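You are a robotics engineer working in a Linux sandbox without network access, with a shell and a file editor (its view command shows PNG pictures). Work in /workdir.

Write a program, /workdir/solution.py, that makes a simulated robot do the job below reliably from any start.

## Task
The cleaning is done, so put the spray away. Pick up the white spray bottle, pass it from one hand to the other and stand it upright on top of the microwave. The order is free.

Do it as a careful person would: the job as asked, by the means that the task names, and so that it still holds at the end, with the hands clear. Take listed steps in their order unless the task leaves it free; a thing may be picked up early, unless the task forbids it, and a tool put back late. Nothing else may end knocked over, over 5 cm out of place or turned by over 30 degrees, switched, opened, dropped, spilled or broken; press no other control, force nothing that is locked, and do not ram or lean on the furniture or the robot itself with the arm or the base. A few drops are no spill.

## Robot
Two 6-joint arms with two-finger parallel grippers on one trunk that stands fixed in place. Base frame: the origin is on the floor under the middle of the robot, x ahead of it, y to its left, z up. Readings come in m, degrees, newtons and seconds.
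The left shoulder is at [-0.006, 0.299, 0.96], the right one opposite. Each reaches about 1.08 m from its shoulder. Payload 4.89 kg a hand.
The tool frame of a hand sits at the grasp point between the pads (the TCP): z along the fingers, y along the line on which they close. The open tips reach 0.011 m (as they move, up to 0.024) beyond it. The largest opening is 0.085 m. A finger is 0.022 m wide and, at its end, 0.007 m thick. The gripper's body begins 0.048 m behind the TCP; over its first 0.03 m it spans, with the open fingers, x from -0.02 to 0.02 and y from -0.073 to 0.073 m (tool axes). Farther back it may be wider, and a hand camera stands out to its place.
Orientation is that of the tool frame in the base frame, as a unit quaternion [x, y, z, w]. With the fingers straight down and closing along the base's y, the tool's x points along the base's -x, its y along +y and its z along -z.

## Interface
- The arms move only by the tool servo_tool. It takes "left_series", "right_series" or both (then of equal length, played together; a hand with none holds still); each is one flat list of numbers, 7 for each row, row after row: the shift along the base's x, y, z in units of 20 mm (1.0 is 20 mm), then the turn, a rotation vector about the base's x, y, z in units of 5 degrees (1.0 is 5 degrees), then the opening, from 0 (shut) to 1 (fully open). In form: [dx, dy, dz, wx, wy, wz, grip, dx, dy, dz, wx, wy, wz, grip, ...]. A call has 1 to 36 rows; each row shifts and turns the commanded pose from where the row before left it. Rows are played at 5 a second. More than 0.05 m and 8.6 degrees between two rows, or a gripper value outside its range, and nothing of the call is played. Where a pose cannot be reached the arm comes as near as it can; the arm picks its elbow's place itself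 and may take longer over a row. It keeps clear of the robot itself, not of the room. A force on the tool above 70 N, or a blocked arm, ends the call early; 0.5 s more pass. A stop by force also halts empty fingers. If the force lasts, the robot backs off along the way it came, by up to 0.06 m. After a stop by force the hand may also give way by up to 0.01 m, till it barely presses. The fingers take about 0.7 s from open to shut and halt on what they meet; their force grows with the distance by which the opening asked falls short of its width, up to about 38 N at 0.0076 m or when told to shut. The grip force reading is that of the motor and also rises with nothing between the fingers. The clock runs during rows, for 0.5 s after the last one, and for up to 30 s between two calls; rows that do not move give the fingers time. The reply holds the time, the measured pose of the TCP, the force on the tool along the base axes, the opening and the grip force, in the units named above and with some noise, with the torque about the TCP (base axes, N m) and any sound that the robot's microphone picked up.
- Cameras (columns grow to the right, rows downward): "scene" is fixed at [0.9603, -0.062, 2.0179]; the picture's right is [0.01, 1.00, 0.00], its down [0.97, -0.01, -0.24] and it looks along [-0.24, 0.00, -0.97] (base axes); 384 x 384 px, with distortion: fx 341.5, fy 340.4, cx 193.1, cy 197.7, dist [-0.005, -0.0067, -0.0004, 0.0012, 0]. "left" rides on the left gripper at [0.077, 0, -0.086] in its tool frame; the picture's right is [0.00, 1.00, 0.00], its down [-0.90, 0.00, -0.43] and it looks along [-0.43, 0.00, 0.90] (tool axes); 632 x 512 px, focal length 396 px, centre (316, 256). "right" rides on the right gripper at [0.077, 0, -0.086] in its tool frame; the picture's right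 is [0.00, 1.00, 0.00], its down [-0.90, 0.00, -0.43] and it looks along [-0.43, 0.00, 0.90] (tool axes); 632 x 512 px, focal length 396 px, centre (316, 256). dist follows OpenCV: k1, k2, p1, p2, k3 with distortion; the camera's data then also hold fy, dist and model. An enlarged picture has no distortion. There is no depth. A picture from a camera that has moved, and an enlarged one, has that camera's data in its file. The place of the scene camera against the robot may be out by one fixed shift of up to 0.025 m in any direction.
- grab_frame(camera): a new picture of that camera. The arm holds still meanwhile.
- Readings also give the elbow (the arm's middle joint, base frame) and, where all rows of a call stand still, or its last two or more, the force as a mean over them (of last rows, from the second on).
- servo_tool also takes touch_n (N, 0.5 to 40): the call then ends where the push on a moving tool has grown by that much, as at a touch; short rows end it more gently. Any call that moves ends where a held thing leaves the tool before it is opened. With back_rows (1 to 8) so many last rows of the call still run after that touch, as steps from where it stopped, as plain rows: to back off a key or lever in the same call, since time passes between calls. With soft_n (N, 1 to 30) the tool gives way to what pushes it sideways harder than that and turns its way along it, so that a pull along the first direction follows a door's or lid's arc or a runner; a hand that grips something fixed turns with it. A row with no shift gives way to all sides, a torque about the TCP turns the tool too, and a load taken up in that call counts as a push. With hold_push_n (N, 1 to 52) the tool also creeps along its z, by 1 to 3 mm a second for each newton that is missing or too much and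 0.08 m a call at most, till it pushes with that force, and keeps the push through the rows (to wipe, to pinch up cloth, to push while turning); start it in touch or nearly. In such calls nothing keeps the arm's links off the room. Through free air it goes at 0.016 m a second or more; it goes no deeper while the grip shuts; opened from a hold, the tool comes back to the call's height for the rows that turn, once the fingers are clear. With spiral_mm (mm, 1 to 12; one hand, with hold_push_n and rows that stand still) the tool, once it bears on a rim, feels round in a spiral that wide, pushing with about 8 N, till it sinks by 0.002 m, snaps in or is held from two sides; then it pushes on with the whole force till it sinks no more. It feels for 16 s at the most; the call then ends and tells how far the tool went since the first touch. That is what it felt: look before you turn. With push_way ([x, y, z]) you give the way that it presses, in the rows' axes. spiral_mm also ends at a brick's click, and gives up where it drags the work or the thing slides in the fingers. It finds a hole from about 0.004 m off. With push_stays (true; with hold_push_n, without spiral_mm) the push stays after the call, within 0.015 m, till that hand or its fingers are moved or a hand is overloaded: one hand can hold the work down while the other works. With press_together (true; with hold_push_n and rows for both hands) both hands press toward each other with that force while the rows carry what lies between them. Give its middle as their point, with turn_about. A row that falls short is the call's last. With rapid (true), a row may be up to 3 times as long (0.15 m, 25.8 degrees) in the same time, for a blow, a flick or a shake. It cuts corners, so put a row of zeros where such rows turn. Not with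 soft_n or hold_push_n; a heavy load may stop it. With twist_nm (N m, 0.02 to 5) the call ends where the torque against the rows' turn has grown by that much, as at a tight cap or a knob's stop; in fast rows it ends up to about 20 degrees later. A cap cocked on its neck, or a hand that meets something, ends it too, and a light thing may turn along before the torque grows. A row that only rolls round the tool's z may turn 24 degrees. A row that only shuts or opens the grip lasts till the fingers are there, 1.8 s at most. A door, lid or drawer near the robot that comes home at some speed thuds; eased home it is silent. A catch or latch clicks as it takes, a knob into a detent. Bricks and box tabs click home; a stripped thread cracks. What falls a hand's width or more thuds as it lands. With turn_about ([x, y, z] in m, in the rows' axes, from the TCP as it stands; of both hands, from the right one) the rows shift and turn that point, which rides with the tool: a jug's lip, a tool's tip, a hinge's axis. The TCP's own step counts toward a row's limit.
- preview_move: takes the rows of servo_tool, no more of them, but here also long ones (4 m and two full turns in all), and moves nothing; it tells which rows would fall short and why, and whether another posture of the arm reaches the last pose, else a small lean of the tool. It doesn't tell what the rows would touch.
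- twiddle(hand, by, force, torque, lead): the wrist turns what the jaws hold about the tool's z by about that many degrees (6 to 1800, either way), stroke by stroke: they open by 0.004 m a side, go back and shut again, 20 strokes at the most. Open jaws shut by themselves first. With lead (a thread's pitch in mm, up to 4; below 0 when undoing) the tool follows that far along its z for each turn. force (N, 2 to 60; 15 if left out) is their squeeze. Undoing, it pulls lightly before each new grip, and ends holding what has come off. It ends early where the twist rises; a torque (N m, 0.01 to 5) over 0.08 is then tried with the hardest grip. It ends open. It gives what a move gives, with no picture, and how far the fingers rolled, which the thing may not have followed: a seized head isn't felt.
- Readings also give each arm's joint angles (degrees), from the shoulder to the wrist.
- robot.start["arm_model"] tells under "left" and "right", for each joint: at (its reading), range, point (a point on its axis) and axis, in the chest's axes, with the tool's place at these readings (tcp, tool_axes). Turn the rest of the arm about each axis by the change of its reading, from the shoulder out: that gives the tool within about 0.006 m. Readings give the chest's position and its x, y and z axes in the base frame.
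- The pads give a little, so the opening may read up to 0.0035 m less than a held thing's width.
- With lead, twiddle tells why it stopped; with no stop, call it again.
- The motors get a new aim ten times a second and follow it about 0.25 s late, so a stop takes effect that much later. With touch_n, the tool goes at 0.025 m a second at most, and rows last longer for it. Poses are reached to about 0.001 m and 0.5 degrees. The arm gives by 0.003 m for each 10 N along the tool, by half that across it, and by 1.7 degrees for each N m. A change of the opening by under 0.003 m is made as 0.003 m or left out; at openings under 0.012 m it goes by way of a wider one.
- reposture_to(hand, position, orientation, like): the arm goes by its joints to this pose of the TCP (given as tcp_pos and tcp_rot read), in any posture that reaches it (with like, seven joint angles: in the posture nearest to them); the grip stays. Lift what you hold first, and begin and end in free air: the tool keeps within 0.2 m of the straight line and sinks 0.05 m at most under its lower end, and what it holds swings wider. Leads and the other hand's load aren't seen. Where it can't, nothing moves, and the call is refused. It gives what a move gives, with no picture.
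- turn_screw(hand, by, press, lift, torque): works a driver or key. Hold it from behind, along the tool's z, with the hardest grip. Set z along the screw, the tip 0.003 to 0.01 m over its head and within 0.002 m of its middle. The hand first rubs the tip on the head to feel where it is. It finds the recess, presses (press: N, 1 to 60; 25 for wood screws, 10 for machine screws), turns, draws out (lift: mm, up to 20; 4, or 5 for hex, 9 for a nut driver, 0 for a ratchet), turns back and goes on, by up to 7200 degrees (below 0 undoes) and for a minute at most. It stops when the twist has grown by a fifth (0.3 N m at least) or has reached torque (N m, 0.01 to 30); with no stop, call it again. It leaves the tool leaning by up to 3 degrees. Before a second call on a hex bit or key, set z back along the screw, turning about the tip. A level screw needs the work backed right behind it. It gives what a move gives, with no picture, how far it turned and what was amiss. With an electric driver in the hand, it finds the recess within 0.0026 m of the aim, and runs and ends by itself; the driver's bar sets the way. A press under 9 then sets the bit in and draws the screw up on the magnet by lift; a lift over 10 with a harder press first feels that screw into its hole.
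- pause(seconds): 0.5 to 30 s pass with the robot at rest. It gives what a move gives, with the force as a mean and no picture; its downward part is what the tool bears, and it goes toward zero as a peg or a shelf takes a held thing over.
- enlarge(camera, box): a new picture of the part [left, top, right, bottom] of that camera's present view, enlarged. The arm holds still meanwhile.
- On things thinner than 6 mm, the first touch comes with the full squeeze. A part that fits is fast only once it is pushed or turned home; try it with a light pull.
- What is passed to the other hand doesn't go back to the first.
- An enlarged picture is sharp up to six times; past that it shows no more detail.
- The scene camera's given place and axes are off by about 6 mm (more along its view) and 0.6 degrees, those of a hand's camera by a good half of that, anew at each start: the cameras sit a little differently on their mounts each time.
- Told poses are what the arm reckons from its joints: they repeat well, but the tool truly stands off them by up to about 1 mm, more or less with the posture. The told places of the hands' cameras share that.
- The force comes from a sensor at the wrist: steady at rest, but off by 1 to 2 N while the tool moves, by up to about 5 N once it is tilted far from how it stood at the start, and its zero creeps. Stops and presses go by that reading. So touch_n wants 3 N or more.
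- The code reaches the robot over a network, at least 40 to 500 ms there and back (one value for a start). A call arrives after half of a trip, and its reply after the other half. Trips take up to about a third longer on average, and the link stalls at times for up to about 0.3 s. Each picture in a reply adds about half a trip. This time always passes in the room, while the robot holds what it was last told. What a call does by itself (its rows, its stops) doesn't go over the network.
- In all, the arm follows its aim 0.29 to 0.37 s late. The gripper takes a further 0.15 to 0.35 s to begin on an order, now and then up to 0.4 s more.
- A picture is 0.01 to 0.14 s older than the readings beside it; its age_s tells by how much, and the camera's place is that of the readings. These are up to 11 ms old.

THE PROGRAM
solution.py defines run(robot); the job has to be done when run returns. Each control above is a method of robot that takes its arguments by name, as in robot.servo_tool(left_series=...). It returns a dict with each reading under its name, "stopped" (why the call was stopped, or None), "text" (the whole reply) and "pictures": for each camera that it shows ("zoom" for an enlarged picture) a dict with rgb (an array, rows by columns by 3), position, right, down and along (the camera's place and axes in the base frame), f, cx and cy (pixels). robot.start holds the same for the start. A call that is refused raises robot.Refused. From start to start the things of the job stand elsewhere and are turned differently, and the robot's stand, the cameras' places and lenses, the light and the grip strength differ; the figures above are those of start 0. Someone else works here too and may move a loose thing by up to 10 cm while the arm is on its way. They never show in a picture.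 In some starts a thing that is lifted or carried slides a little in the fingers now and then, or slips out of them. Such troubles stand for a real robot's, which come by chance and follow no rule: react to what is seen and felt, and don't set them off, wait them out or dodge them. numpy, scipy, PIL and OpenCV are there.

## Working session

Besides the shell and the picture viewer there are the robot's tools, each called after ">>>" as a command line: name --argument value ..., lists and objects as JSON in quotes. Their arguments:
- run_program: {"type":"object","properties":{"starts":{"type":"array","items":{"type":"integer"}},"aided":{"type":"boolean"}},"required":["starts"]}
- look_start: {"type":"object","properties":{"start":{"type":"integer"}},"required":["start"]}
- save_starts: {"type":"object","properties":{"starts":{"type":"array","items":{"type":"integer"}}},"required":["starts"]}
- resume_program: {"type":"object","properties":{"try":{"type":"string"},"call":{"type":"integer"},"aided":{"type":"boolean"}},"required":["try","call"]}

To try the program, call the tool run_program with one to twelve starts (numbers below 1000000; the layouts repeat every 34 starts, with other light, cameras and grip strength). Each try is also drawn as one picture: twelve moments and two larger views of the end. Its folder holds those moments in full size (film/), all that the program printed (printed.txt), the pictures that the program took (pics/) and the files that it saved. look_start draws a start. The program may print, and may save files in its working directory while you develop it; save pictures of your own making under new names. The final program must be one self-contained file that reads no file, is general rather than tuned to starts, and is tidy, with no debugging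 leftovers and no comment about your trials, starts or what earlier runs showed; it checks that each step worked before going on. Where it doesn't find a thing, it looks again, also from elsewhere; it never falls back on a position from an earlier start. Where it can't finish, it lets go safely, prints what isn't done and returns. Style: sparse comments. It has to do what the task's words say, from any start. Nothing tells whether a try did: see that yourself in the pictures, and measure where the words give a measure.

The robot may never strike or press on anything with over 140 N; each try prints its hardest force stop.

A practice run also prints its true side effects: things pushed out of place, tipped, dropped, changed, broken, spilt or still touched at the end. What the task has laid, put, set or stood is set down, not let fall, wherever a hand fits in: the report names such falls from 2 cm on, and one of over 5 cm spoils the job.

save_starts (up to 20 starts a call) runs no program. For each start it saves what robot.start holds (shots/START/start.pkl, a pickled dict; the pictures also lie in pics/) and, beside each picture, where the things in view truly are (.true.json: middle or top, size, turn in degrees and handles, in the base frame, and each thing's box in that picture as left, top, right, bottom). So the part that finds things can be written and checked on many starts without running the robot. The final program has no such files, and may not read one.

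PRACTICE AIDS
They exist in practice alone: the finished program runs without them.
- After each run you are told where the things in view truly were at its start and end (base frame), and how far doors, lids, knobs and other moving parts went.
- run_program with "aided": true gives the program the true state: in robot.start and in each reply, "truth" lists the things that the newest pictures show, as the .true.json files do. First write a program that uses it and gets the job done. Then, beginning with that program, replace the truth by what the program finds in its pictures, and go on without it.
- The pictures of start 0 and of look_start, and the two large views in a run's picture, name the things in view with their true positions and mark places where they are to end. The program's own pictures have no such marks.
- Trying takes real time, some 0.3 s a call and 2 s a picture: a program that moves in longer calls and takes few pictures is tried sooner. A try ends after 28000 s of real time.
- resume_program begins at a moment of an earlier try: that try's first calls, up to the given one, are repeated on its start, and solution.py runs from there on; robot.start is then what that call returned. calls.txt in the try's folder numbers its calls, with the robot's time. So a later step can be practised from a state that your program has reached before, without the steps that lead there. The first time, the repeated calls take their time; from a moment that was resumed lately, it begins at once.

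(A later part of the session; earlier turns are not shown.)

View /workdir/dev/m0.png

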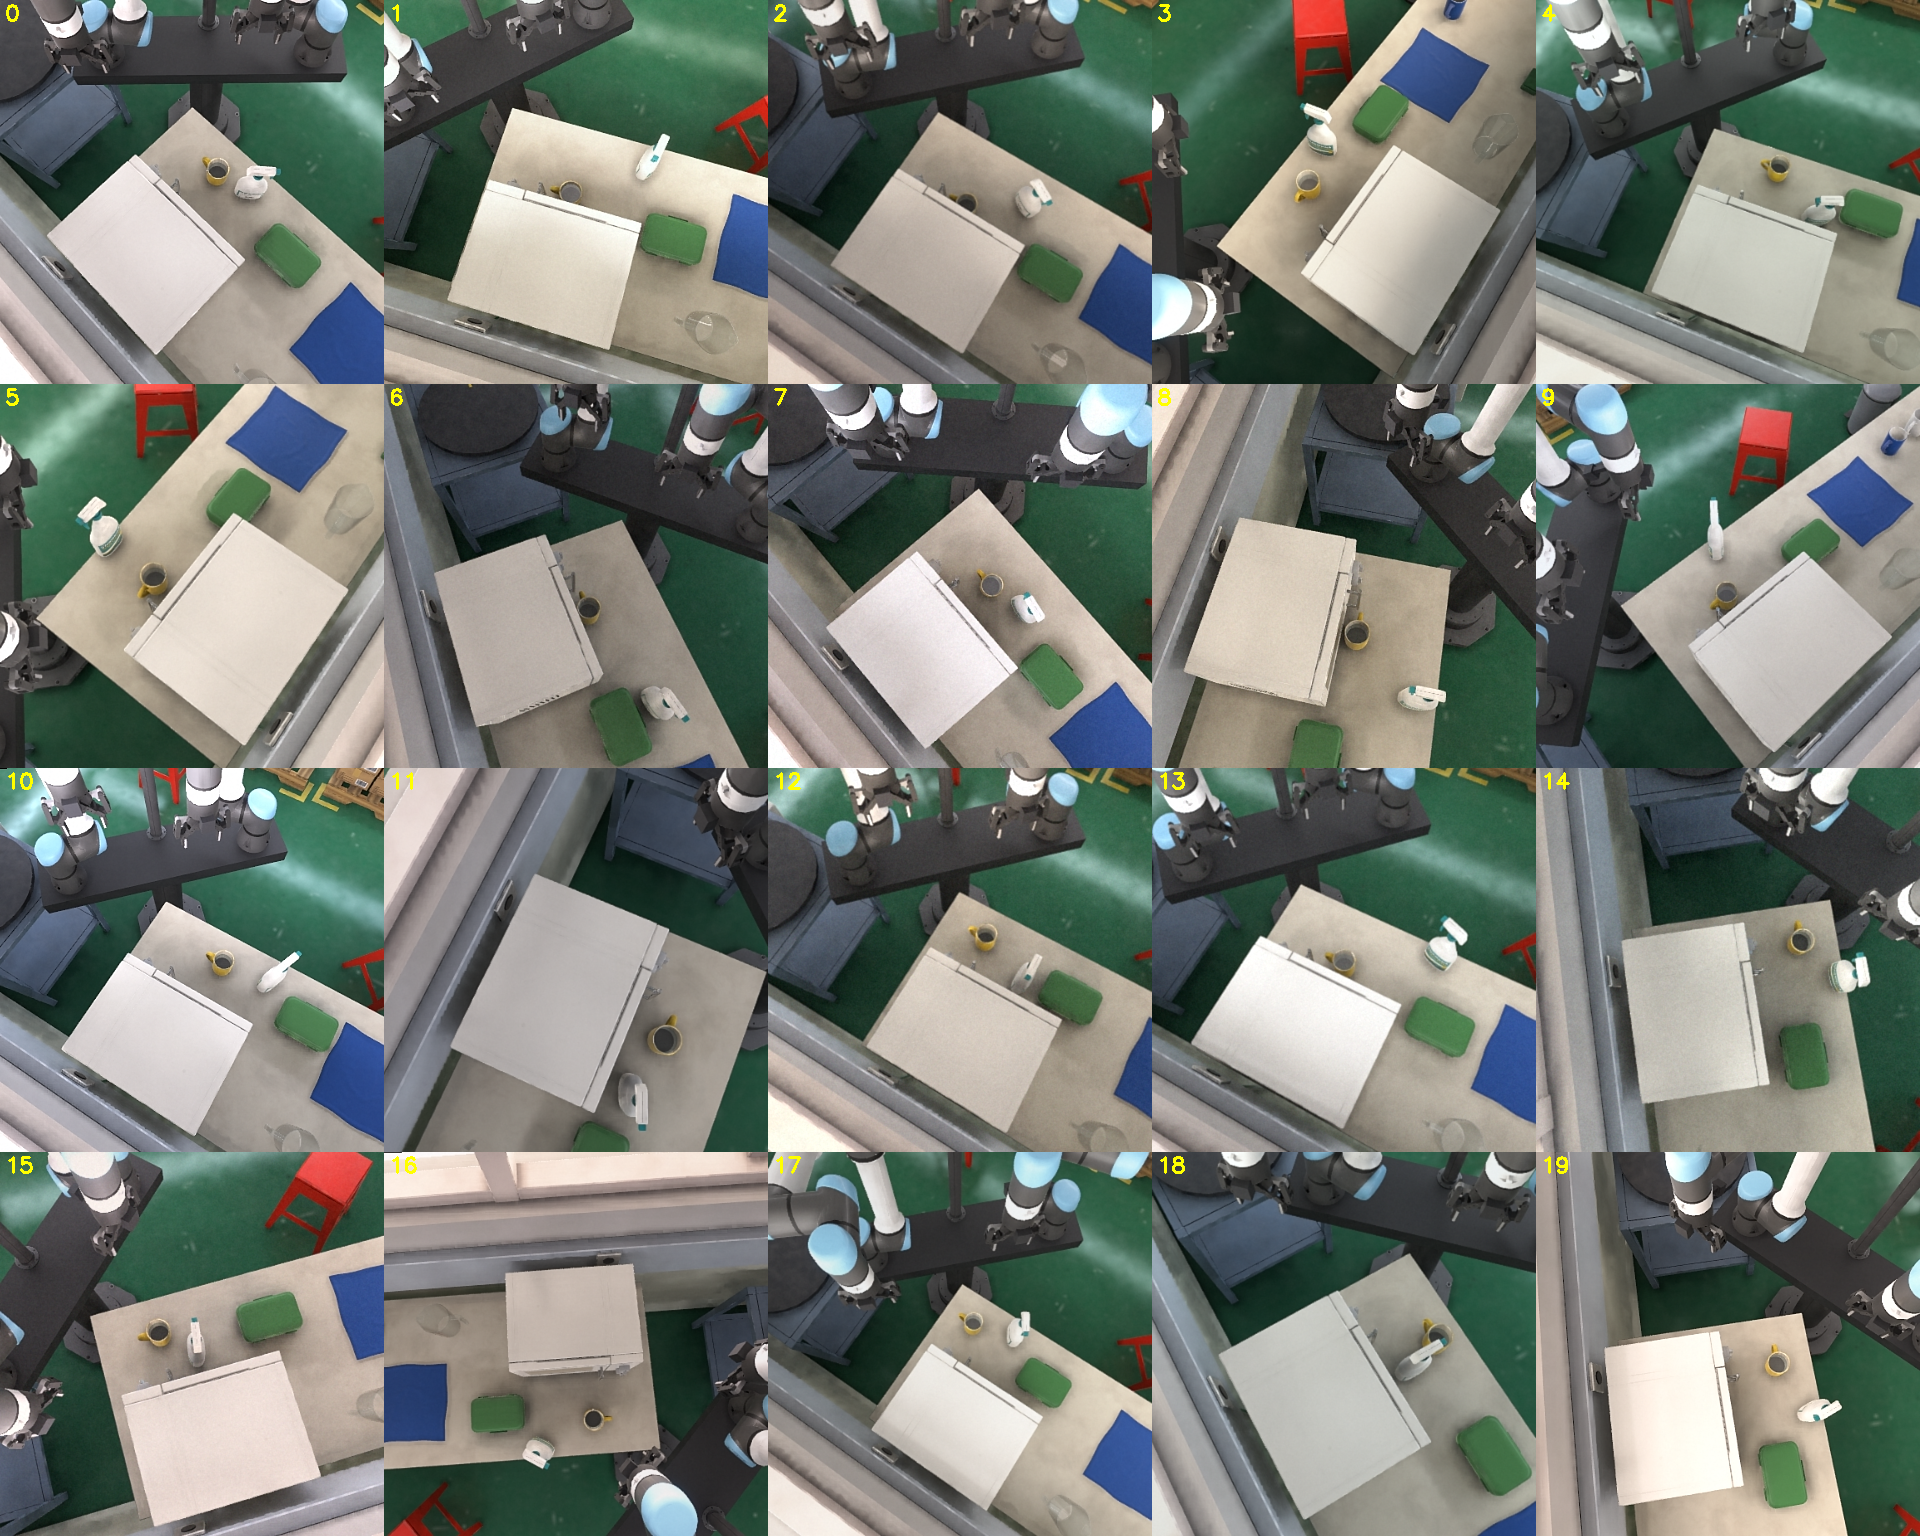

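View /workdir/dev/m1.png

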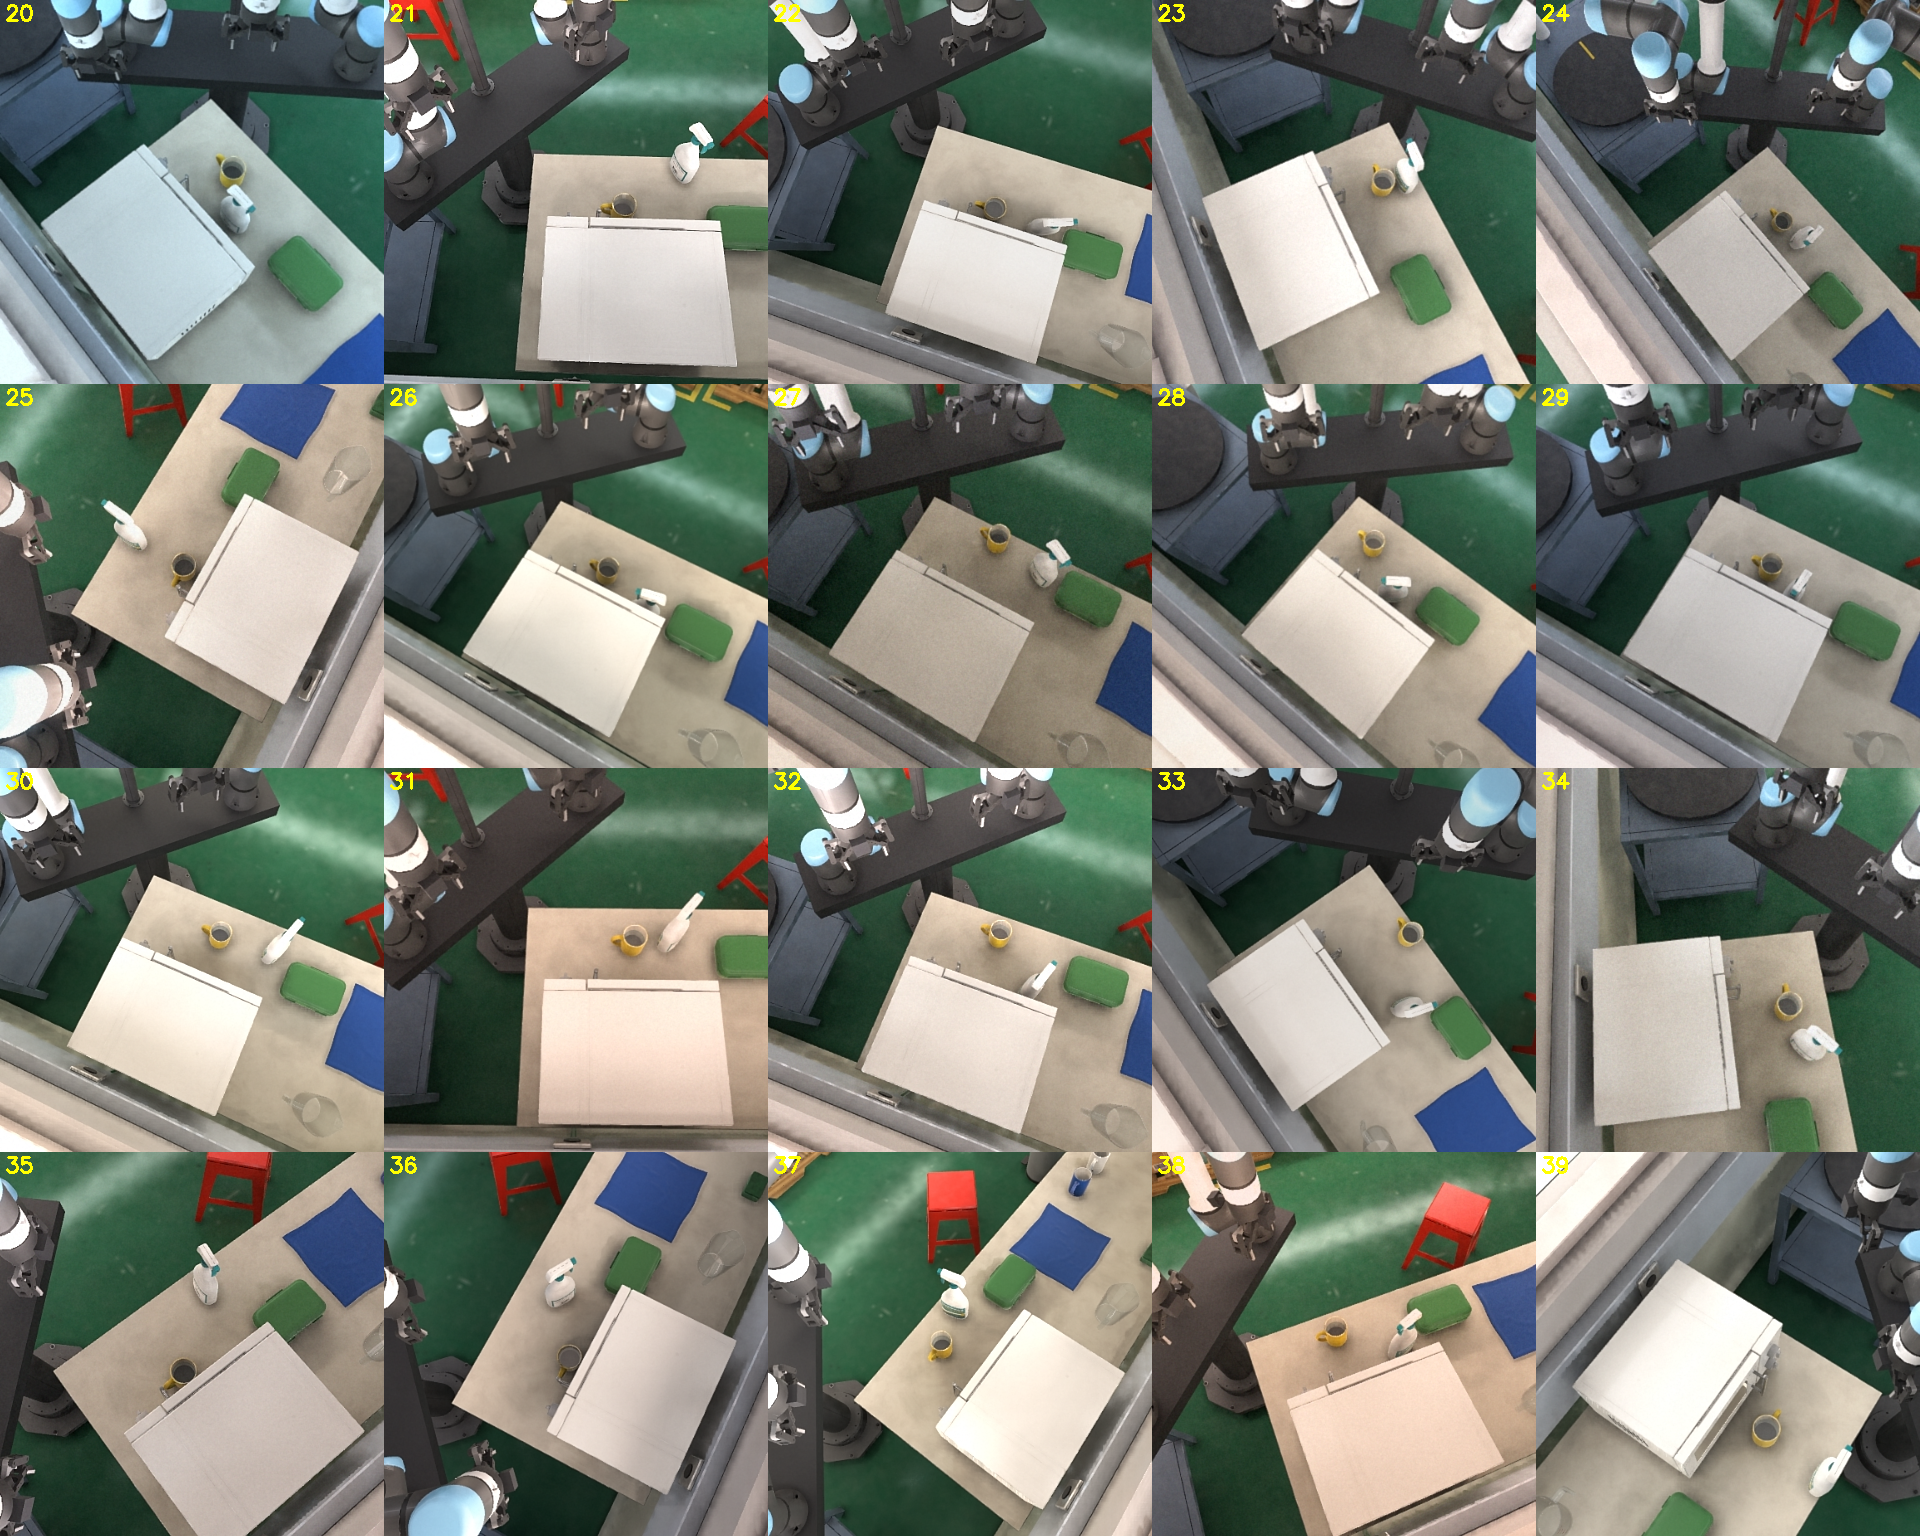

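```bash
cd /workdir; python3 -c "
import cv2,numpy as np
ims=[cv2.imread(f'shots/{i}/pics/000_left.png') for i in range(0,20)]
print(set(i.shape for i in ims))
ims=[cv2.putText(cv2.resize(im,(474,384),interpolation=cv2.INTER_AREA),str(j),(5,20),0,0.7,(0,255,255),2) for j,im in enumerate(ims)]
cv2.imwrite(f'dev/l0.png',np.vstack([np.hstack(ims[r*4:r*4+4]) for r in range(4)]))
import pickle
for i in range(0,40,3):
    s=pickle.load(open(f'shots/{i}/start.pkl','rb'))
    print(i,[(c,p['f'],p['cx'],p['cy'],p.get('dist')) for c,p in s['pictures'].items()], s['left_tcp_rot'],s['right_tcp_rot'])
"
```

```text
{(512, 632, 3)}
0 [('scene', 341.5, 193.1, 197.7, array([-0.005 , -0.0067, -0.0004,  0.0012,  0.    ])), ('right', 396.1, 316.0, 256.0, None), ('left', 396.1, 316.0, 256.0, None)] [-0.001, 1.0, 0.0, -0.002] [-0.001, 1.0, 0.0, 0.002]
3 [('scene', 363.8, 193.1, 197.7, array([-0.005 , -0.0067, -0.0004,  0.0012,  0.    ])), ('right', 396.1, 316.0, 256.0, None), ('left', 396.1, 316.0, 256.0, None)] [-0.001, 1.0, 0.0, 0.0] [0.0, 1.0, 0.0, 0.002]
6 [('scene', 346.3, 193.1, 197.7, array([-0.005 , -0.0067, -0.0004,  0.0012,  0.    ])), ('right', 396.1, 316.0, 256.0, None), ('left', 396.1, 316.0, 256.0, None)] [-0.001, 1.0, 0.0, 0.0] [-0.001, 1.0, 0.0, 0.0]
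9 [('scene', 343.8, 193.1, 197.7, array([-0.005 , -0.0067, -0.0004,  0.0012,  0.    ])), ('right', 396.1, 316.0, 256.0, None), ('left', 396.1, 316.0, 256.0, None)] [0.0, 1.0, 0.0, 0.001] [0.0, 1.0, 0.0, 0.0]
12 [('scene', 327.8, 193.1, 197.7, array([-0.005 , -0.0067, -0.0004,  0.0012,  0.    ])), ('right', 396.1, 316.0, 256.0, None), ('left', 396.1, 316.0, 256.0, None)] [0.0, 1.0, 0.0, -0.001] [0.0, 1.0, 0.0, 0.0]
15 [('scene', 361.4, 193.1, 197.7, array([-0.005 , -0.0067, -0.0004,  0.0012,  0.    ])), ('right', 396.1, 316.0, 256.0, None), ('left', 396.1, 316.0, 256.0, None)] [0.0, 1.0, 0.0, 0.0] [0.0, 1.0, 0.0, 0.0]
18 [('scene', 382.7, 193.1, 197.7, array([-0.005 , -0.0067, -0.0004,  0.0012,  0.    ])), ('right', 396.1, 316.0, 256.0, None), ('left', 396.1, 316.0, 256.0, None)] [-0.001, 1.0, 0.0, 0.0] [0.0, 1.0, 0.0, 0.0]
21 [('scene', 382.4, 193.1, 197.7, array([-0.005 , -0.0067, -0.0004,  0.0012,  0.    ])), ('right', 396.1, 316.0, 256.0, None), ('left', 396.1, 316.0, 256.0, None)] [-0.001, 1.0, -0.001, -0.001] [0.0, 1.0, 0.0, 0.001]
24 [('scene', 286.4, 193.1, 197.7, array([-0.005 , -0.0067, -0.0004,  0.0012,  0.    ])), ('right', 396.1, 316.0, 256.0, None), ('left', 396.1, 316.0, 256.0, None)] [0.0, 1.0, 0.0, 0.0] [-0.001, 1.0, 0.0, 0.001]
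27 [('scene', 335.0, 193.1, 197.7, array([-0.005 , -0.0067, -0.0004,  0.0012,  0.    ])), ('right', 396.1, 316.0, 256.0, None), ('left', 396.1, 316.0, 256.0, None)] [0.0, 1.0, 0.0, 0.0] [0.0, 1.0, 0.0, 0.0]
30 [('scene', 330.0, 193.1, 197.7, array([-0.005 , -0.0067, -0.0004,  0.0012,  0.    ])), ('right', 396.1, 316.0, 256.0, None), ('left', 396.1, 316.0, 256.0, None)] [0.0, 1.0, 0.0, 0.0] [0.0, 1.0, 0.0, 0.0]
33 [('scene', 334.6, 193.1, 197.7, array([-0.005 , -0.0067, -0.0004,  0.0012,  0.    ])), ('right', 396.1, 316.0, 256.0, None), ('left', 396.1, 316.0, 256.0, None)] [-0.001, 1.0, 0.0, 0.0] [0.0, 1.0, 0.0, 0.0]
36 [('scene', 360.1, 193.1, 197.7, array([-0.005 , -0.0067, -0.0004,  0.0012,  0.    ])), ('right', 396.1, 316.0, 256.0, None), ('left', 396.1, 316.0, 256.0, None)] [0.0, 1.0, 0.0, 0.001] [-0.001, 1.0, 0.0, 0.001]
39 [('scene', 523.6, 193.1, 197.7, array([-0.005 , -0.0067, -0.0004,  0.0012,  0.    ])), ('right', 396.1, 316.0, 256.0, None), ('left', 396.1, 316.0, 256.0, None)] [0.0, 1.0, -0.001, -0.001] [0.0, 1.0, 0.0, 0.0]
```

View /workdir/dev/l0.png

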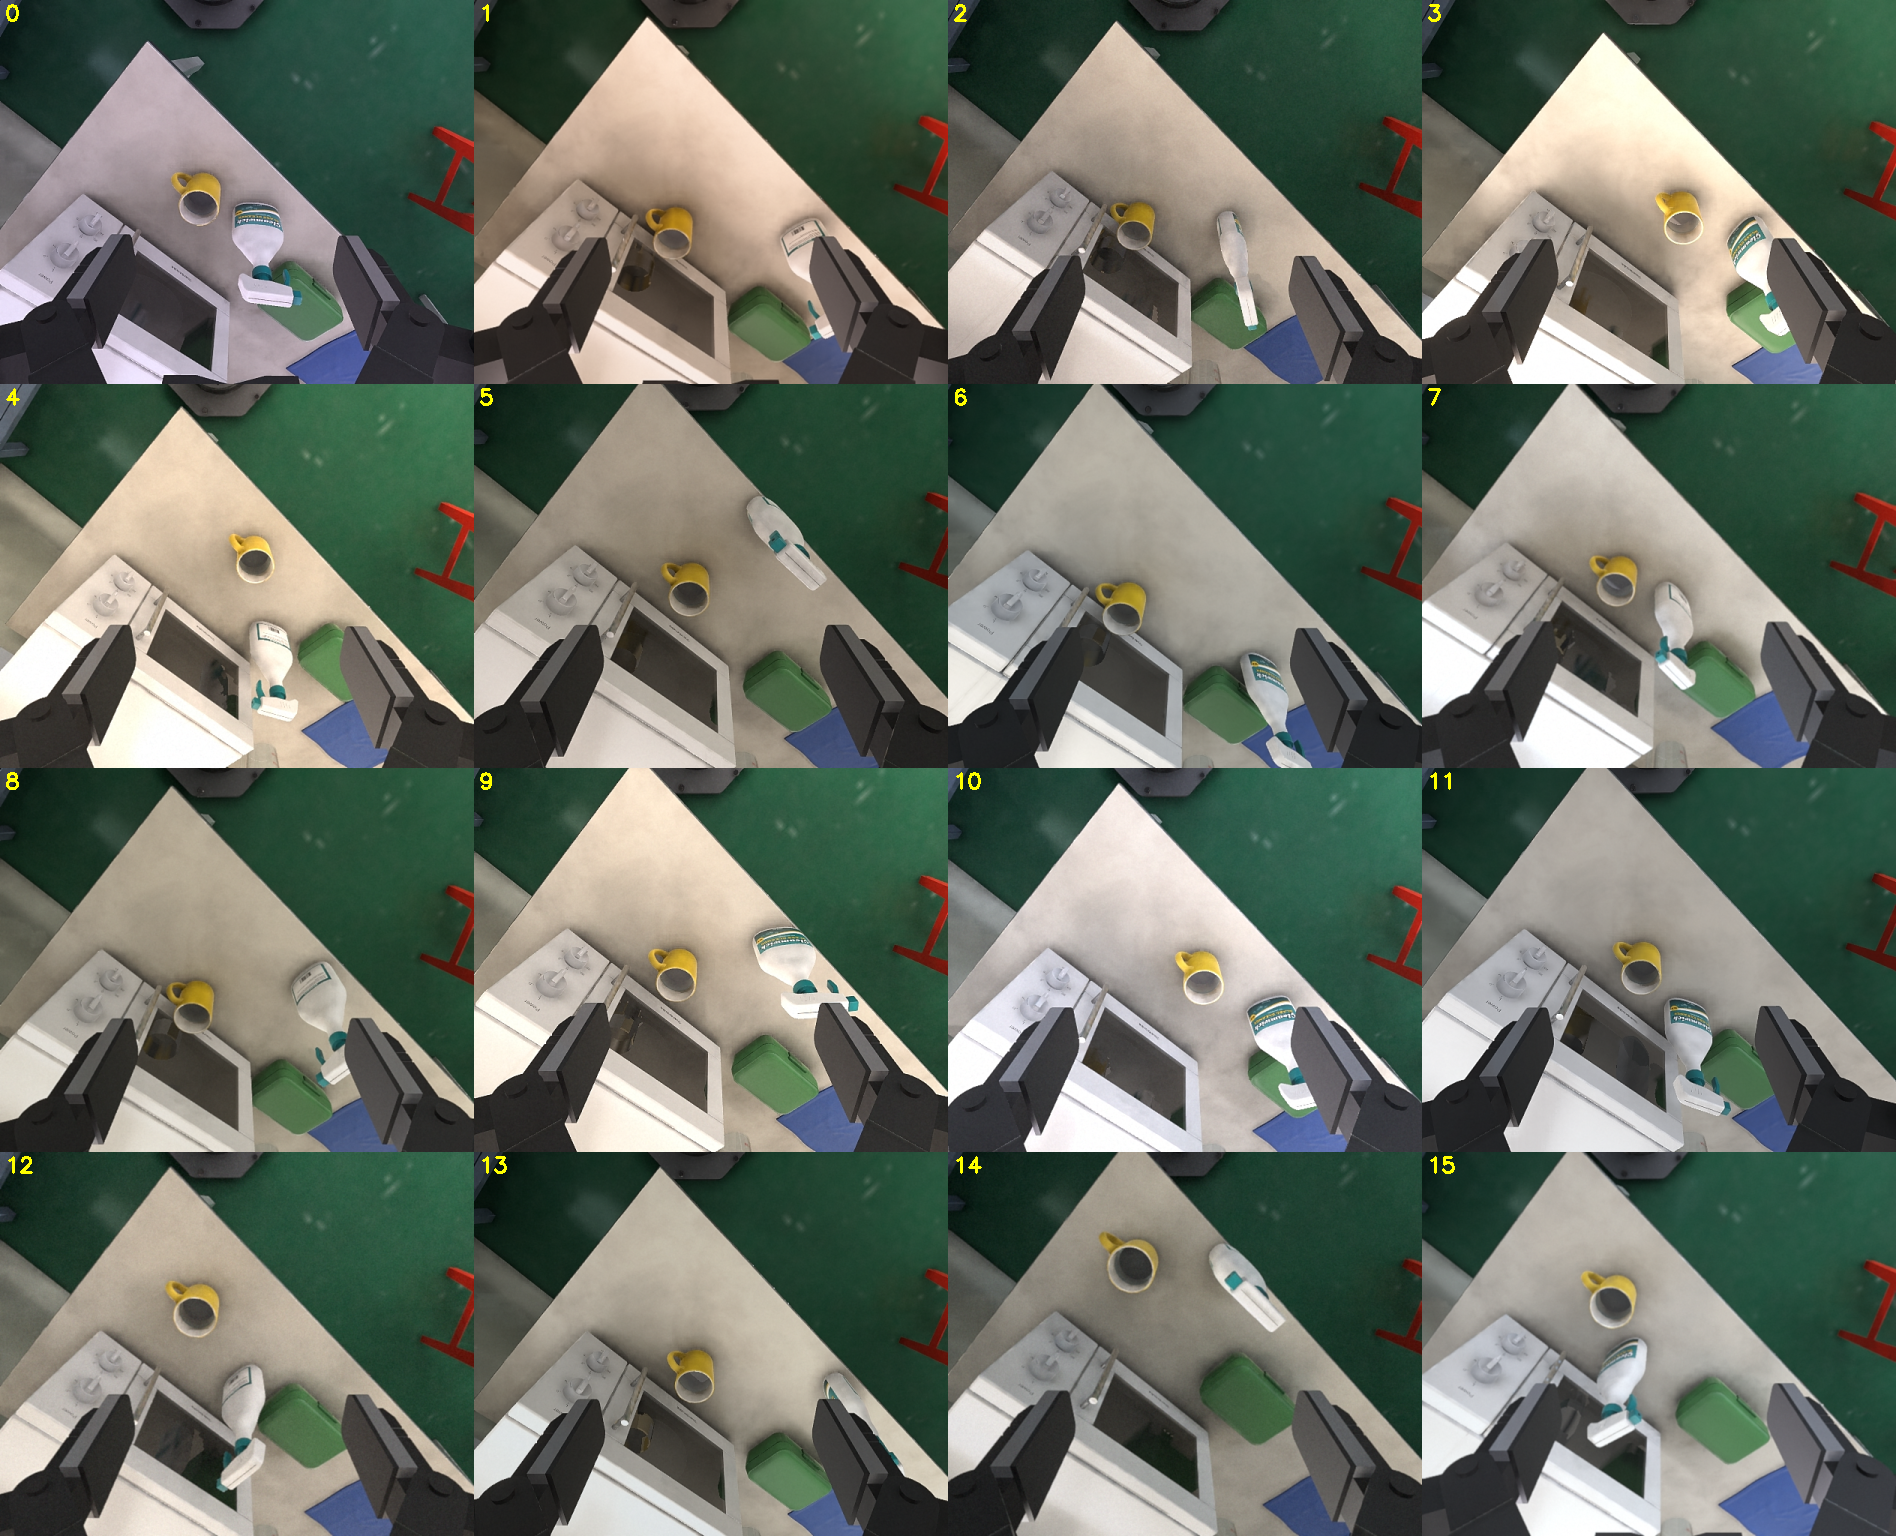

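```bash
cd /workdir; cat > dev/kin.py <<'E'
import numpy as np,pickle
from scipy.spatial.transform import Rotation as Rot
np.set_printoptions(precision=3,suppress=True,linewidth=180)
IDX=[0,1,3,4,5,6]
class Kin:
    def __init__(s,start,hand):
        m=start['arm_model'][hand]
        A=np.array(start['chest axes']).T; c=np.array(start['chest position'])
        s.at=np.array(m['at'])[IDX]; s.rng=np.array(m['range'])[IDX]
        s.pt=np.array(m['point'])[IDX]@A.T+c; s.ax=np.array(m['axis'])[IDX]@A.T
        s.ax/=np.linalg.norm(s.ax,axis=1)[:,None]
        s.tcp=A@np.array(m['tcp'])+c; s.R=Rot.from_matrix(A@np.array(m['tool_axes']).T).as_matrix()
    def fk(s,q):
        R=np.eye(3);t=np.zeros(3);P=[];X=[]
        Rs=Rot.from_rotvec(s.ax*np.radians(q-s.at)[:,None]).as_matrix()
        for i in range(6):
            P.append(R@s.pt[i]+t);X.append(R@s.ax[i])
            t=t+R@(s.pt[i]-Rs[i]@s.pt[i]);R=R@Rs[i]
        return R@s.tcp+t,R@s.R,np.array(P),np.array(X)
    def ik(s,p,R,q,n=60):
        q=np.array(q,float)
        for _ in range(n):
            t,Q,P,X=s.fk(q)
            e=np.r_[p-t,0.3*Rot.from_matrix(R@Q.T).as_rotvec()]
            if np.linalg.norm(e)<2e-4: return q,True
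            J=np.vstack([np.cross(X,t-P).T,0.3*X.T])
            d=np.degrees(np.linalg.solve(J.T@J+1e-4*np.eye(6),J.T@e))
            q=np.clip(q+d*min(1,20/np.abs(d).max()),s.rng[:,0],s.rng[:,1])
        return q,False
def frame(z,x):
    z=np.array(z,float);z/=np.linalg.norm(z);x=np.array(x,float);x-=z*(x@z);x/=np.linalg.norm(x)
    return np.c_[x,np.cross(z,x),z]
if __name__=='__main__':
    st=pickle.load(open('shots/0/start.pkl','rb'))
    def follow(k,p,R):
        q=k.at;p0,R0,_,_=k.fk(q);w=Rot.from_matrix(R@R0.T).as_rotvec();ok=True;m=0
        for u in np.linspace(0,1,30):
            q2,o=k.ik(p0+u*(p-p0),Rot.from_rotvec(w*u).as_matrix()@R0,q);ok&=o;m=max(m,np.abs(q2-q).max());q=q2
        return q,ok,m
    k=Kin(st,'right')
    for p in ([0.55,0.05,1.15],[0.6,0.05,1.2],[0.8,-0.2,1.15],[0.85,-0.2,1.15],[0.92,-0.19,1.15]):
      for h in (0,30,45,60,90):
        for pitch in (0,20):
            z=[np.cos(np.radians(h)),np.sin(np.radians(h)),-np.tan(np.radians(pitch))]
            for up in (1,-1):
                q,ok,m=follow(k,np.array(p),frame(z,[0,0,up]))
                if ok: print(p,h,pitch,up,q.round(),round(m),k.fk(q)[2][2:5].round(2).tolist())
E
python3 dev/kin.py
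```

```text
[0.55, 0.05, 1.15] 0 0 -1 [ 48.  33. 101. 223. 138.  -0.] 6 [[0.21, -0.25, 1.32], [0.4, -0.04, 1.05], [0.31, 0.05, 1.05]]
[0.55, 0.05, 1.15] 0 20 1 [  46.   20.  103.  185.  133. -160.] 10 [[0.16, -0.31, 1.36], [0.38, -0.07, 1.14], [0.29, 0.02, 1.14]]
[0.55, 0.05, 1.15] 0 20 -1 [ 46.  20. 103. 185. 133.  20.] 4 [[0.16, -0.31, 1.36], [0.38, -0.07, 1.14], [0.29, 0.02, 1.14]]
[0.55, 0.05, 1.15] 30 0 -1 [ 34.  24. 116. 230.  94.  -0.] 6 [[0.2, -0.32, 1.35], [0.41, -0.18, 1.05], [0.34, -0.07, 1.05]]
[0.55, 0.05, 1.15] 30 20 -1 [ 34.  13. 114. 197.  93.   1.] 5 [[0.13, -0.36, 1.37], [0.39, -0.19, 1.14], [0.32, -0.08, 1.14]]
[0.55, 0.05, 1.15] 45 0 -1 [ 25.  23. 117. 230.  70.  -0.] 7 [[0.21, -0.34, 1.35], [0.43, -0.24, 1.05], [0.38, -0.12, 1.05]]
[0.55, 0.05, 1.15] 45 20 1 [ 26.  11. 116. 196.  72. 173.] 9 [[0.13, -0.38, 1.38], [0.41, -0.24, 1.14], [0.36, -0.13, 1.14]]
[0.55, 0.05, 1.15] 45 20 -1 [ 26.  11. 116. 196.  72.  -7.] 5 [[0.13, -0.38, 1.38], [0.41, -0.24, 1.14], [0.36, -0.13, 1.14]]
[0.55, 0.05, 1.15] 60 0 -1 [ 18.  24. 115. 229.  48.  -0.] 7 [[0.22, -0.36, 1.35], [0.47, -0.28, 1.05], [0.43, -0.16, 1.05]]
[0.55, 0.05, 1.15] 60 20 1 [ 19.  12. 115. 191.  52. 164.] 10 [[0.14, -0.38, 1.38], [0.44, -0.28, 1.14], [0.4, -0.16, 1.14]]
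[0.55, 0.05, 1.15] 60 20 -1 [ 19.  12. 115. 191.  52. -16.] 5 [[0.14, -0.38, 1.38], [0.44, -0.28, 1.14], [0.4, -0.16, 1.14]]
[0.55, 0.05, 1.15] 90 0 -1 [ 11.  33.  99. 222.  11.  -0.] 11 [[0.29, -0.37, 1.31], [0.57, -0.32, 1.05], [0.55, -0.19, 1.05]]
[0.55, 0.05, 1.15] 90 20 1 [ 12.  14. 105. 149.  23. 122.] 12 [[0.16, -0.39, 1.37], [0.49, -0.32, 1.18], [0.47, -0.2, 1.18]]
[0.55, 0.05, 1.15] 90 20 -1 [ 12.  14. 105. 149.  23. -58.] 3 [[0.16, -0.39, 1.37], [0.49, -0.32, 1.18], [0.47, -0.2, 1.18]]
[0.6, 0.05, 1.2] 0 0 -1 [ 44.  31.  94. 215. 134.  -0.] 6 [[0.21, -0.26, 1.32], [0.45, -0.04, 1.1], [0.36, 0.05, 1.1]]
[0.6, 0.05, 1.2] 0 20 1 [  43.   20.   94.  179.  130. -163.] 10 [[0.16, -0.31, 1.36], [0.43, -0.07, 1.19], [0.34, 0.02, 1.19]]
[0.6, 0.05, 1.2] 0 20 -1 [ 43.  20.  94. 179. 130.  17.] 4 [[0.16, -0.31, 1.36], [0.43, -0.07, 1.19], [0.34, 0.02, 1.19]]
[0.6, 0.05, 1.2] 30 0 -1 [ 30.  22. 108. 220.  90.  -0.] 6 [[0.2, -0.33, 1.35], [0.45, -0.18, 1.1], [0.39, -0.07, 1.1]]
[0.6, 0.05, 1.2] 30 20 -1 [ 30.  13. 105. 188.  90.   0.] 5 [[0.14, -0.37, 1.37], [0.44, -0.19, 1.19], [0.37, -0.08, 1.19]]
[0.6, 0.05, 1.2] 45 0 -1 [ 23.  22. 109. 221.  68.  -0.] 6 [[0.2, -0.35, 1.35], [0.48, -0.24, 1.1], [0.43, -0.12, 1.1]]
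[0.6, 0.05, 1.2] 45 20 1 [ 23.  12. 106. 187.  70. 172.] 9 [[0.14, -0.38, 1.38], [0.46, -0.24, 1.19], [0.41, -0.13, 1.19]]
[0.6, 0.05, 1.2] 45 20 -1 [ 23.  12. 106. 187.  70.  -8.] 5 [[0.14, -0.38, 1.38], [0.46, -0.24, 1.19], [0.41, -0.13, 1.19]]
[0.6, 0.05, 1.2] 60 0 -1 [ 16.  24. 106. 219.  46.  -0.] 6 [[0.22, -0.37, 1.35], [0.51, -0.28, 1.1], [0.48, -0.16, 1.1]]
[0.6, 0.05, 1.2] 60 20 1 [ 17.  13. 104. 181.  50. 162.] 9 [[0.15, -0.38, 1.37], [0.48, -0.28, 1.19], [0.44, -0.16, 1.19]]
[0.6, 0.05, 1.2] 60 20 -1 [ 17.  13. 104. 181.  50. -18.] 4 [[0.15, -0.38, 1.37], [0.48, -0.28, 1.19], [0.44, -0.16, 1.19]]
[0.6, 0.05, 1.2] 90 0 -1 [ 10.  34.  88. 212.  10.  -0.] 11 [[0.3, -0.37, 1.31], [0.62, -0.32, 1.1], [0.6, -0.19, 1.1]]
[0.6, 0.05, 1.2] 90 20 1 [ 11.  16.  93. 138.  23. 120.] 12 [[0.18, -0.39, 1.37], [0.54, -0.32, 1.24], [0.51, -0.19, 1.24]]
[0.6, 0.05, 1.2] 90 20 -1 [ 11.  16.  93. 138.  23. -60.] 3 [[0.18, -0.39, 1.37], [0.54, -0.32, 1.24], [0.51, -0.19, 1.24]]
[0.8, -0.2, 1.15] 0 0 -1 [ 10.  34.  98. 222. 100.  -0.] 6 [[0.29, -0.37, 1.31], [0.58, -0.33, 1.05], [0.56, -0.2, 1.05]]
[0.8, -0.2, 1.15] 0 20 -1 [  9.  24.  98. 192.  99.   3.] 5 [[0.23, -0.38, 1.35], [0.56, -0.33, 1.14], [0.54, -0.21, 1.14]]
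[0.8, -0.2, 1.15] 30 0 -1 [ -4.  33.  99. 223.  56.  -0.] 6 [[0.29, -0.43, 1.31], [0.58, -0.45, 1.05], [0.59, -0.32, 1.05]]
[0.8, -0.2, 1.15] 30 20 1 [ -3.  23.  99. 189.  59. 168.] 9 [[0.23, -0.42, 1.35], [0.56, -0.44, 1.14], [0.56, -0.31, 1.14]]
[0.8, -0.2, 1.15] 30 20 -1 [ -3.  23.  99. 189.  59. -12.] 4 [[0.23, -0.42, 1.35], [0.56, -0.44, 1.14], [0.56, -0.31, 1.14]]
[0.8, -0.2, 1.15] 45 0 -1 [ -9.  37.  93. 220.  36.   0.] 6 [[0.31, -0.45, 1.3], [0.61, -0.5, 1.05], [0.63, -0.37, 1.05]]
[0.8, -0.2, 1.15] 45 20 1 [ -7.  25.  96. 180.  42. 156.] 10 [[0.24, -0.44, 1.35], [0.57, -0.48, 1.15], [0.59, -0.35, 1.15]]
[0.8, -0.2, 1.15] 45 20 -1 [ -7.  25.  96. 180.  42. -24.] 4 [[0.24, -0.44, 1.35], [0.57, -0.48, 1.15], [0.59, -0.35, 1.15]]
[0.8, -0.2, 1.15] 60 0 -1 [-12.  42.  83. 215.  18.  -0.] 7 [[0.34, -0.47, 1.28], [0.65, -0.53, 1.05], [0.68, -0.41, 1.05]]
[0.8, -0.2, 1.15] 60 20 1 [-10.  26.  90. 160.  28. 136.] 10 [[0.25, -0.45, 1.34], [0.59, -0.51, 1.16], [0.61, -0.38, 1.16]]
[0.8, -0.2, 1.15] 60 20 -1 [-10.  26.  90. 160.  28. -44.] 3 [[0.25, -0.45, 1.34], [0.59, -0.51, 1.16], [0.61, -0.38, 1.16]]
[0.8, -0.2, 1.15] 90 0 1 [-12.  52.  33.  -4.  12.   0.] 11 [[0.39, -0.48, 1.22], [0.77, -0.57, 1.25], [0.8, -0.44, 1.25]]
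[0.8, -0.2, 1.15] 90 20 1 [-11.  36.  58.  66.  23.  60.] 4 [[0.3, -0.46, 1.31], [0.69, -0.54, 1.28], [0.71, -0.41, 1.28]]
[0.8, -0.2, 1.15] 90 20 -1 [ -11.   36.   58.   66.   23. -120.] 8 [[0.3, -0.46, 1.31], [0.69, -0.54, 1.28], [0.71, -0.41, 1.28]]
[0.85, -0.2, 1.15] 0 0 -1 [  9.  39.  89. 218.  99.  -0.] 6 [[0.32, -0.37, 1.29], [0.63, -0.33, 1.05], [0.61, -0.2, 1.05]]
[0.85, -0.2, 1.15] 0 20 -1 [  9.  30.  89. 189.  98.   3.] 4 [[0.27, -0.38, 1.33], [0.61, -0.33, 1.14], [0.59, -0.21, 1.14]]
[0.85, -0.2, 1.15] 30 0 -1 [ -3.  39.  90. 218.  57.  -0.] 6 [[0.33, -0.43, 1.29], [0.63, -0.45, 1.05], [0.64, -0.32, 1.05]]
[0.85, -0.2, 1.15] 30 20 1 [ -3.  29.  90. 186.  59. 168.] 9 [[0.27, -0.42, 1.33], [0.61, -0.44, 1.14], [0.61, -0.31, 1.14]]
[0.85, -0.2, 1.15] 30 20 -1 [ -3.  29.  90. 186.  59. -12.] 4 [[0.27, -0.42, 1.33], [0.61, -0.44, 1.14], [0.61, -0.31, 1.14]]
[0.85, -0.2, 1.15] 45 0 -1 [ -8.  42.  83. 215.  37.   0.] 6 [[0.34, -0.45, 1.28], [0.66, -0.5, 1.05], [0.68, -0.37, 1.05]]
[0.85, -0.2, 1.15] 45 20 1 [ -7.  31.  86. 177.  42. 156.] 10 [[0.28, -0.44, 1.33], [0.62, -0.48, 1.15], [0.64, -0.35, 1.15]]
[0.85, -0.2, 1.15] 45 20 -1 [ -7.  31.  86. 177.  42. -24.] 4 [[0.28, -0.44, 1.33], [0.62, -0.48, 1.15], [0.64, -0.35, 1.15]]
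[0.85, -0.2, 1.15] 60 0 -1 [-11.  48.  72. 210.  19.  -0.] 7 [[0.37, -0.47, 1.24], [0.71, -0.53, 1.05], [0.73, -0.41, 1.05]]
[0.85, -0.2, 1.15] 60 20 1 [ -9.  33.  80. 157.  28. 138.] 10 [[0.29, -0.45, 1.32], [0.64, -0.51, 1.16], [0.67, -0.39, 1.16]]
[0.85, -0.2, 1.15] 60 20 -1 [ -9.  33.  80. 157.  28. -42.] 3 [[0.29, -0.45, 1.32], [0.64, -0.51, 1.16], [0.67, -0.39, 1.16]]
[0.85, -0.2, 1.15] 90 20 1 [-10.  44.  44.  62.  22.  62.] 5 [[0.35, -0.47, 1.26], [0.74, -0.54, 1.28], [0.76, -0.41, 1.28]]
[0.85, -0.2, 1.15] 90 20 -1 [ -10.   44.   44.   62.   22. -118.] 8 [[0.35, -0.47, 1.26], [0.74, -0.54, 1.28], [0.76, -0.41, 1.28]]
[0.92, -0.19, 1.15] 0 0 -1 [  9.  47.  74. 211.  99.  -0.] 6 [[0.36, -0.37, 1.25], [0.7, -0.32, 1.05], [0.68, -0.19, 1.05]]
[0.92, -0.19, 1.15] 0 20 -1 [  8.  39.  75. 183.  98.   3.] 4 [[0.32, -0.37, 1.29], [0.68, -0.32, 1.14], [0.66, -0.2, 1.14]]
[0.92, -0.19, 1.15] 30 0 -1 [ -2.  47.  74. 211.  58.  -0.] 6 [[0.37, -0.42, 1.25], [0.71, -0.44, 1.05], [0.71, -0.31, 1.05]]
[0.92, -0.19, 1.15] 30 20 1 [ -2.  38.  76. 180.  61. 168.] 9 [[0.32, -0.42, 1.3], [0.68, -0.43, 1.14], [0.68, -0.3, 1.14]]
[0.92, -0.19, 1.15] 30 20 -1 [ -2.  38.  76. 180.  61. -12.] 4 [[0.32, -0.42, 1.3], [0.68, -0.43, 1.14], [0.68, -0.3, 1.14]]
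[0.92, -0.19, 1.15] 45 0 -1 [ -6.  51.  66. 207.  39.  -0.] 6 [[0.39, -0.45, 1.23], [0.73, -0.49, 1.05], [0.75, -0.36, 1.05]]
[0.92, -0.19, 1.15] 45 20 1 [ -5.  40.  71. 171.  44. 158.] 9 [[0.33, -0.44, 1.29], [0.7, -0.47, 1.15], [0.71, -0.35, 1.15]]
[0.92, -0.19, 1.15] 45 20 -1 [ -5.  40.  71. 171.  44. -22.] 4 [[0.33, -0.44, 1.29], [0.7, -0.47, 1.15], [0.71, -0.35, 1.15]]
[0.92, -0.19, 1.15] 60 0 -1 [ -9.  58.  53. 200.  21.  -0.] 9 [[0.42, -0.47, 1.19], [0.78, -0.53, 1.05], [0.8, -0.4, 1.05]]
[0.92, -0.19, 1.15] 60 20 1 [ -8.  43.  63. 152.  30. 140.] 10 [[0.35, -0.45, 1.27], [0.72, -0.5, 1.16], [0.74, -0.38, 1.16]]
[0.92, -0.19, 1.15] 60 20 -1 [ -8.  43.  63. 152.  30. -40.] 4 [[0.35, -0.45, 1.27], [0.72, -0.5, 1.16], [0.74, -0.38, 1.16]]
```

```bash
cd /workdir; cat > dev/base.py <<'E'
import pickle
import numpy as np, cv2
from scipy.spatial.transform import Rotation as Rot
np.set_printoptions(precision=4,suppress=True,linewidth=180)
def frame(z,x):
    z=np.array(z,float);z/=np.linalg.norm(z);x=np.array(x,float);x-=z*(x@z);x/=np.linalg.norm(x)
    return np.c_[x,np.cross(z,x),z]
def hd(a): return np.array([np.cos(np.radians(a)),np.sin(np.radians(a)),0])
def pitched(h,p):
    p=np.radians(p); z=hd(h)*np.cos(p)+[0,0,-np.sin(p)]; x=-hd(h)*np.sin(p)+[0,0,-np.cos(p)]
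    return frame(z,x)
class Bot:
    def __init__(s,robot):
        s.r=robot;s.last=dict(robot.start);s.grip={'left':1.,'right':1.};s.log=[]
    def pose(s,h): return np.array(s.last[h+'_tcp_pos']),Rot.from_quat(s.last[h+'_tcp_rot']).as_matrix()
    def note(s,r,tag=''):
        s.last.update(r)
        print(tag,r.get('clock'),r.get('stopped'),list(r.get('pictures',{})),*[(h[0],r.get(h+'_tcp_pos'),r.get(h+'_contact_force'),r.get(h+'_wrist_torque'),r.get(h+'_opening'),r.get(h+'_finger_force')) for h in('left','right')])
        s.log.append((tag,r));return r
    def move(s,tag='',v=0.04,**kw):
        goals={h:kw.pop(h) for h in('left','right') if h in kw};n=2;D={}
        for h,(p,R) in goals.items():
            p0,R0=s.pose(h);d=np.array(p)-p0;w=np.degrees(Rot.from_matrix(R@R0.T).as_rotvec());D[h]=(d,w)
            n=max(n,int(np.ceil(np.linalg.norm(d)/v)),int(np.ceil(np.linalg.norm(w)/8)))
        a={h+'_series':[float(x) for x in np.r_[d/n/.02,w/n/5,s.grip[h]]]*n for h,(d,w) in D.items()}
        return s.note(s.r.servo_tool(**a,**kw),tag)
    def fingers(s,h,g):
        s.grip[h]=g
        return s.note(s.r.servo_tool(**{h+'_series':[0,0,0,0,0,0,g]*4}),'grip')
    def save(s): pickle.dump(s.log,open('log.pkl','wb'))
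E
cat dev/base.py > solution.py; cat >> solution.py <<'E'
def run(robot):
    b=Bot(robot)
    T={t['name']:t for t in robot.start['truth']}
    c=np.array(T['spray bottle']['centre']);yaw=T['spray bottle']['yaw']
    n=hd(yaw+180); top=np.array([c[0],c[1],1.03])
    R=pitched(yaw+180,90)
    r=b.move('above',left=(top+[0,0,.15],R))
    print(r['text'])
    r=b.note(robot.grab_frame(camera='left'),'pic');print(r['text'])
    b.move('near',left=(top+[0,0,.05]-.005*n,R))
    b.note(robot.grab_frame(camera='left'),'pic')
    b.move('at',v=.02,left=(top+[0,0,-.016]-.005*n,R))
    b.fingers('left',0)
    b.note(robot.grab_frame(camera='left'),'pic')
    b.move('lift',v=.02,left=(top+[0,0,.08],R))
    b.note(robot.pause(seconds=.5),'pause')
    H=np.array([.55,.1,1.3])
    b.move('hand',left=(H,R),right=(H-hd(60)*.2+[0,0,-.08],pitched(60,25.5)))
    for a in (60,105,150,120,15,-30,-75,-120):
        b.move('turn',left=(H,pitched(a,90)))
        b.note(robot.grab_frame(camera='right'),'pic')
    r=b.note(robot.enlarge(camera='right',box=[200,0,430,256]),'zoom');print(r['text'])
    b.save()
E
```

```text
(no output)
```

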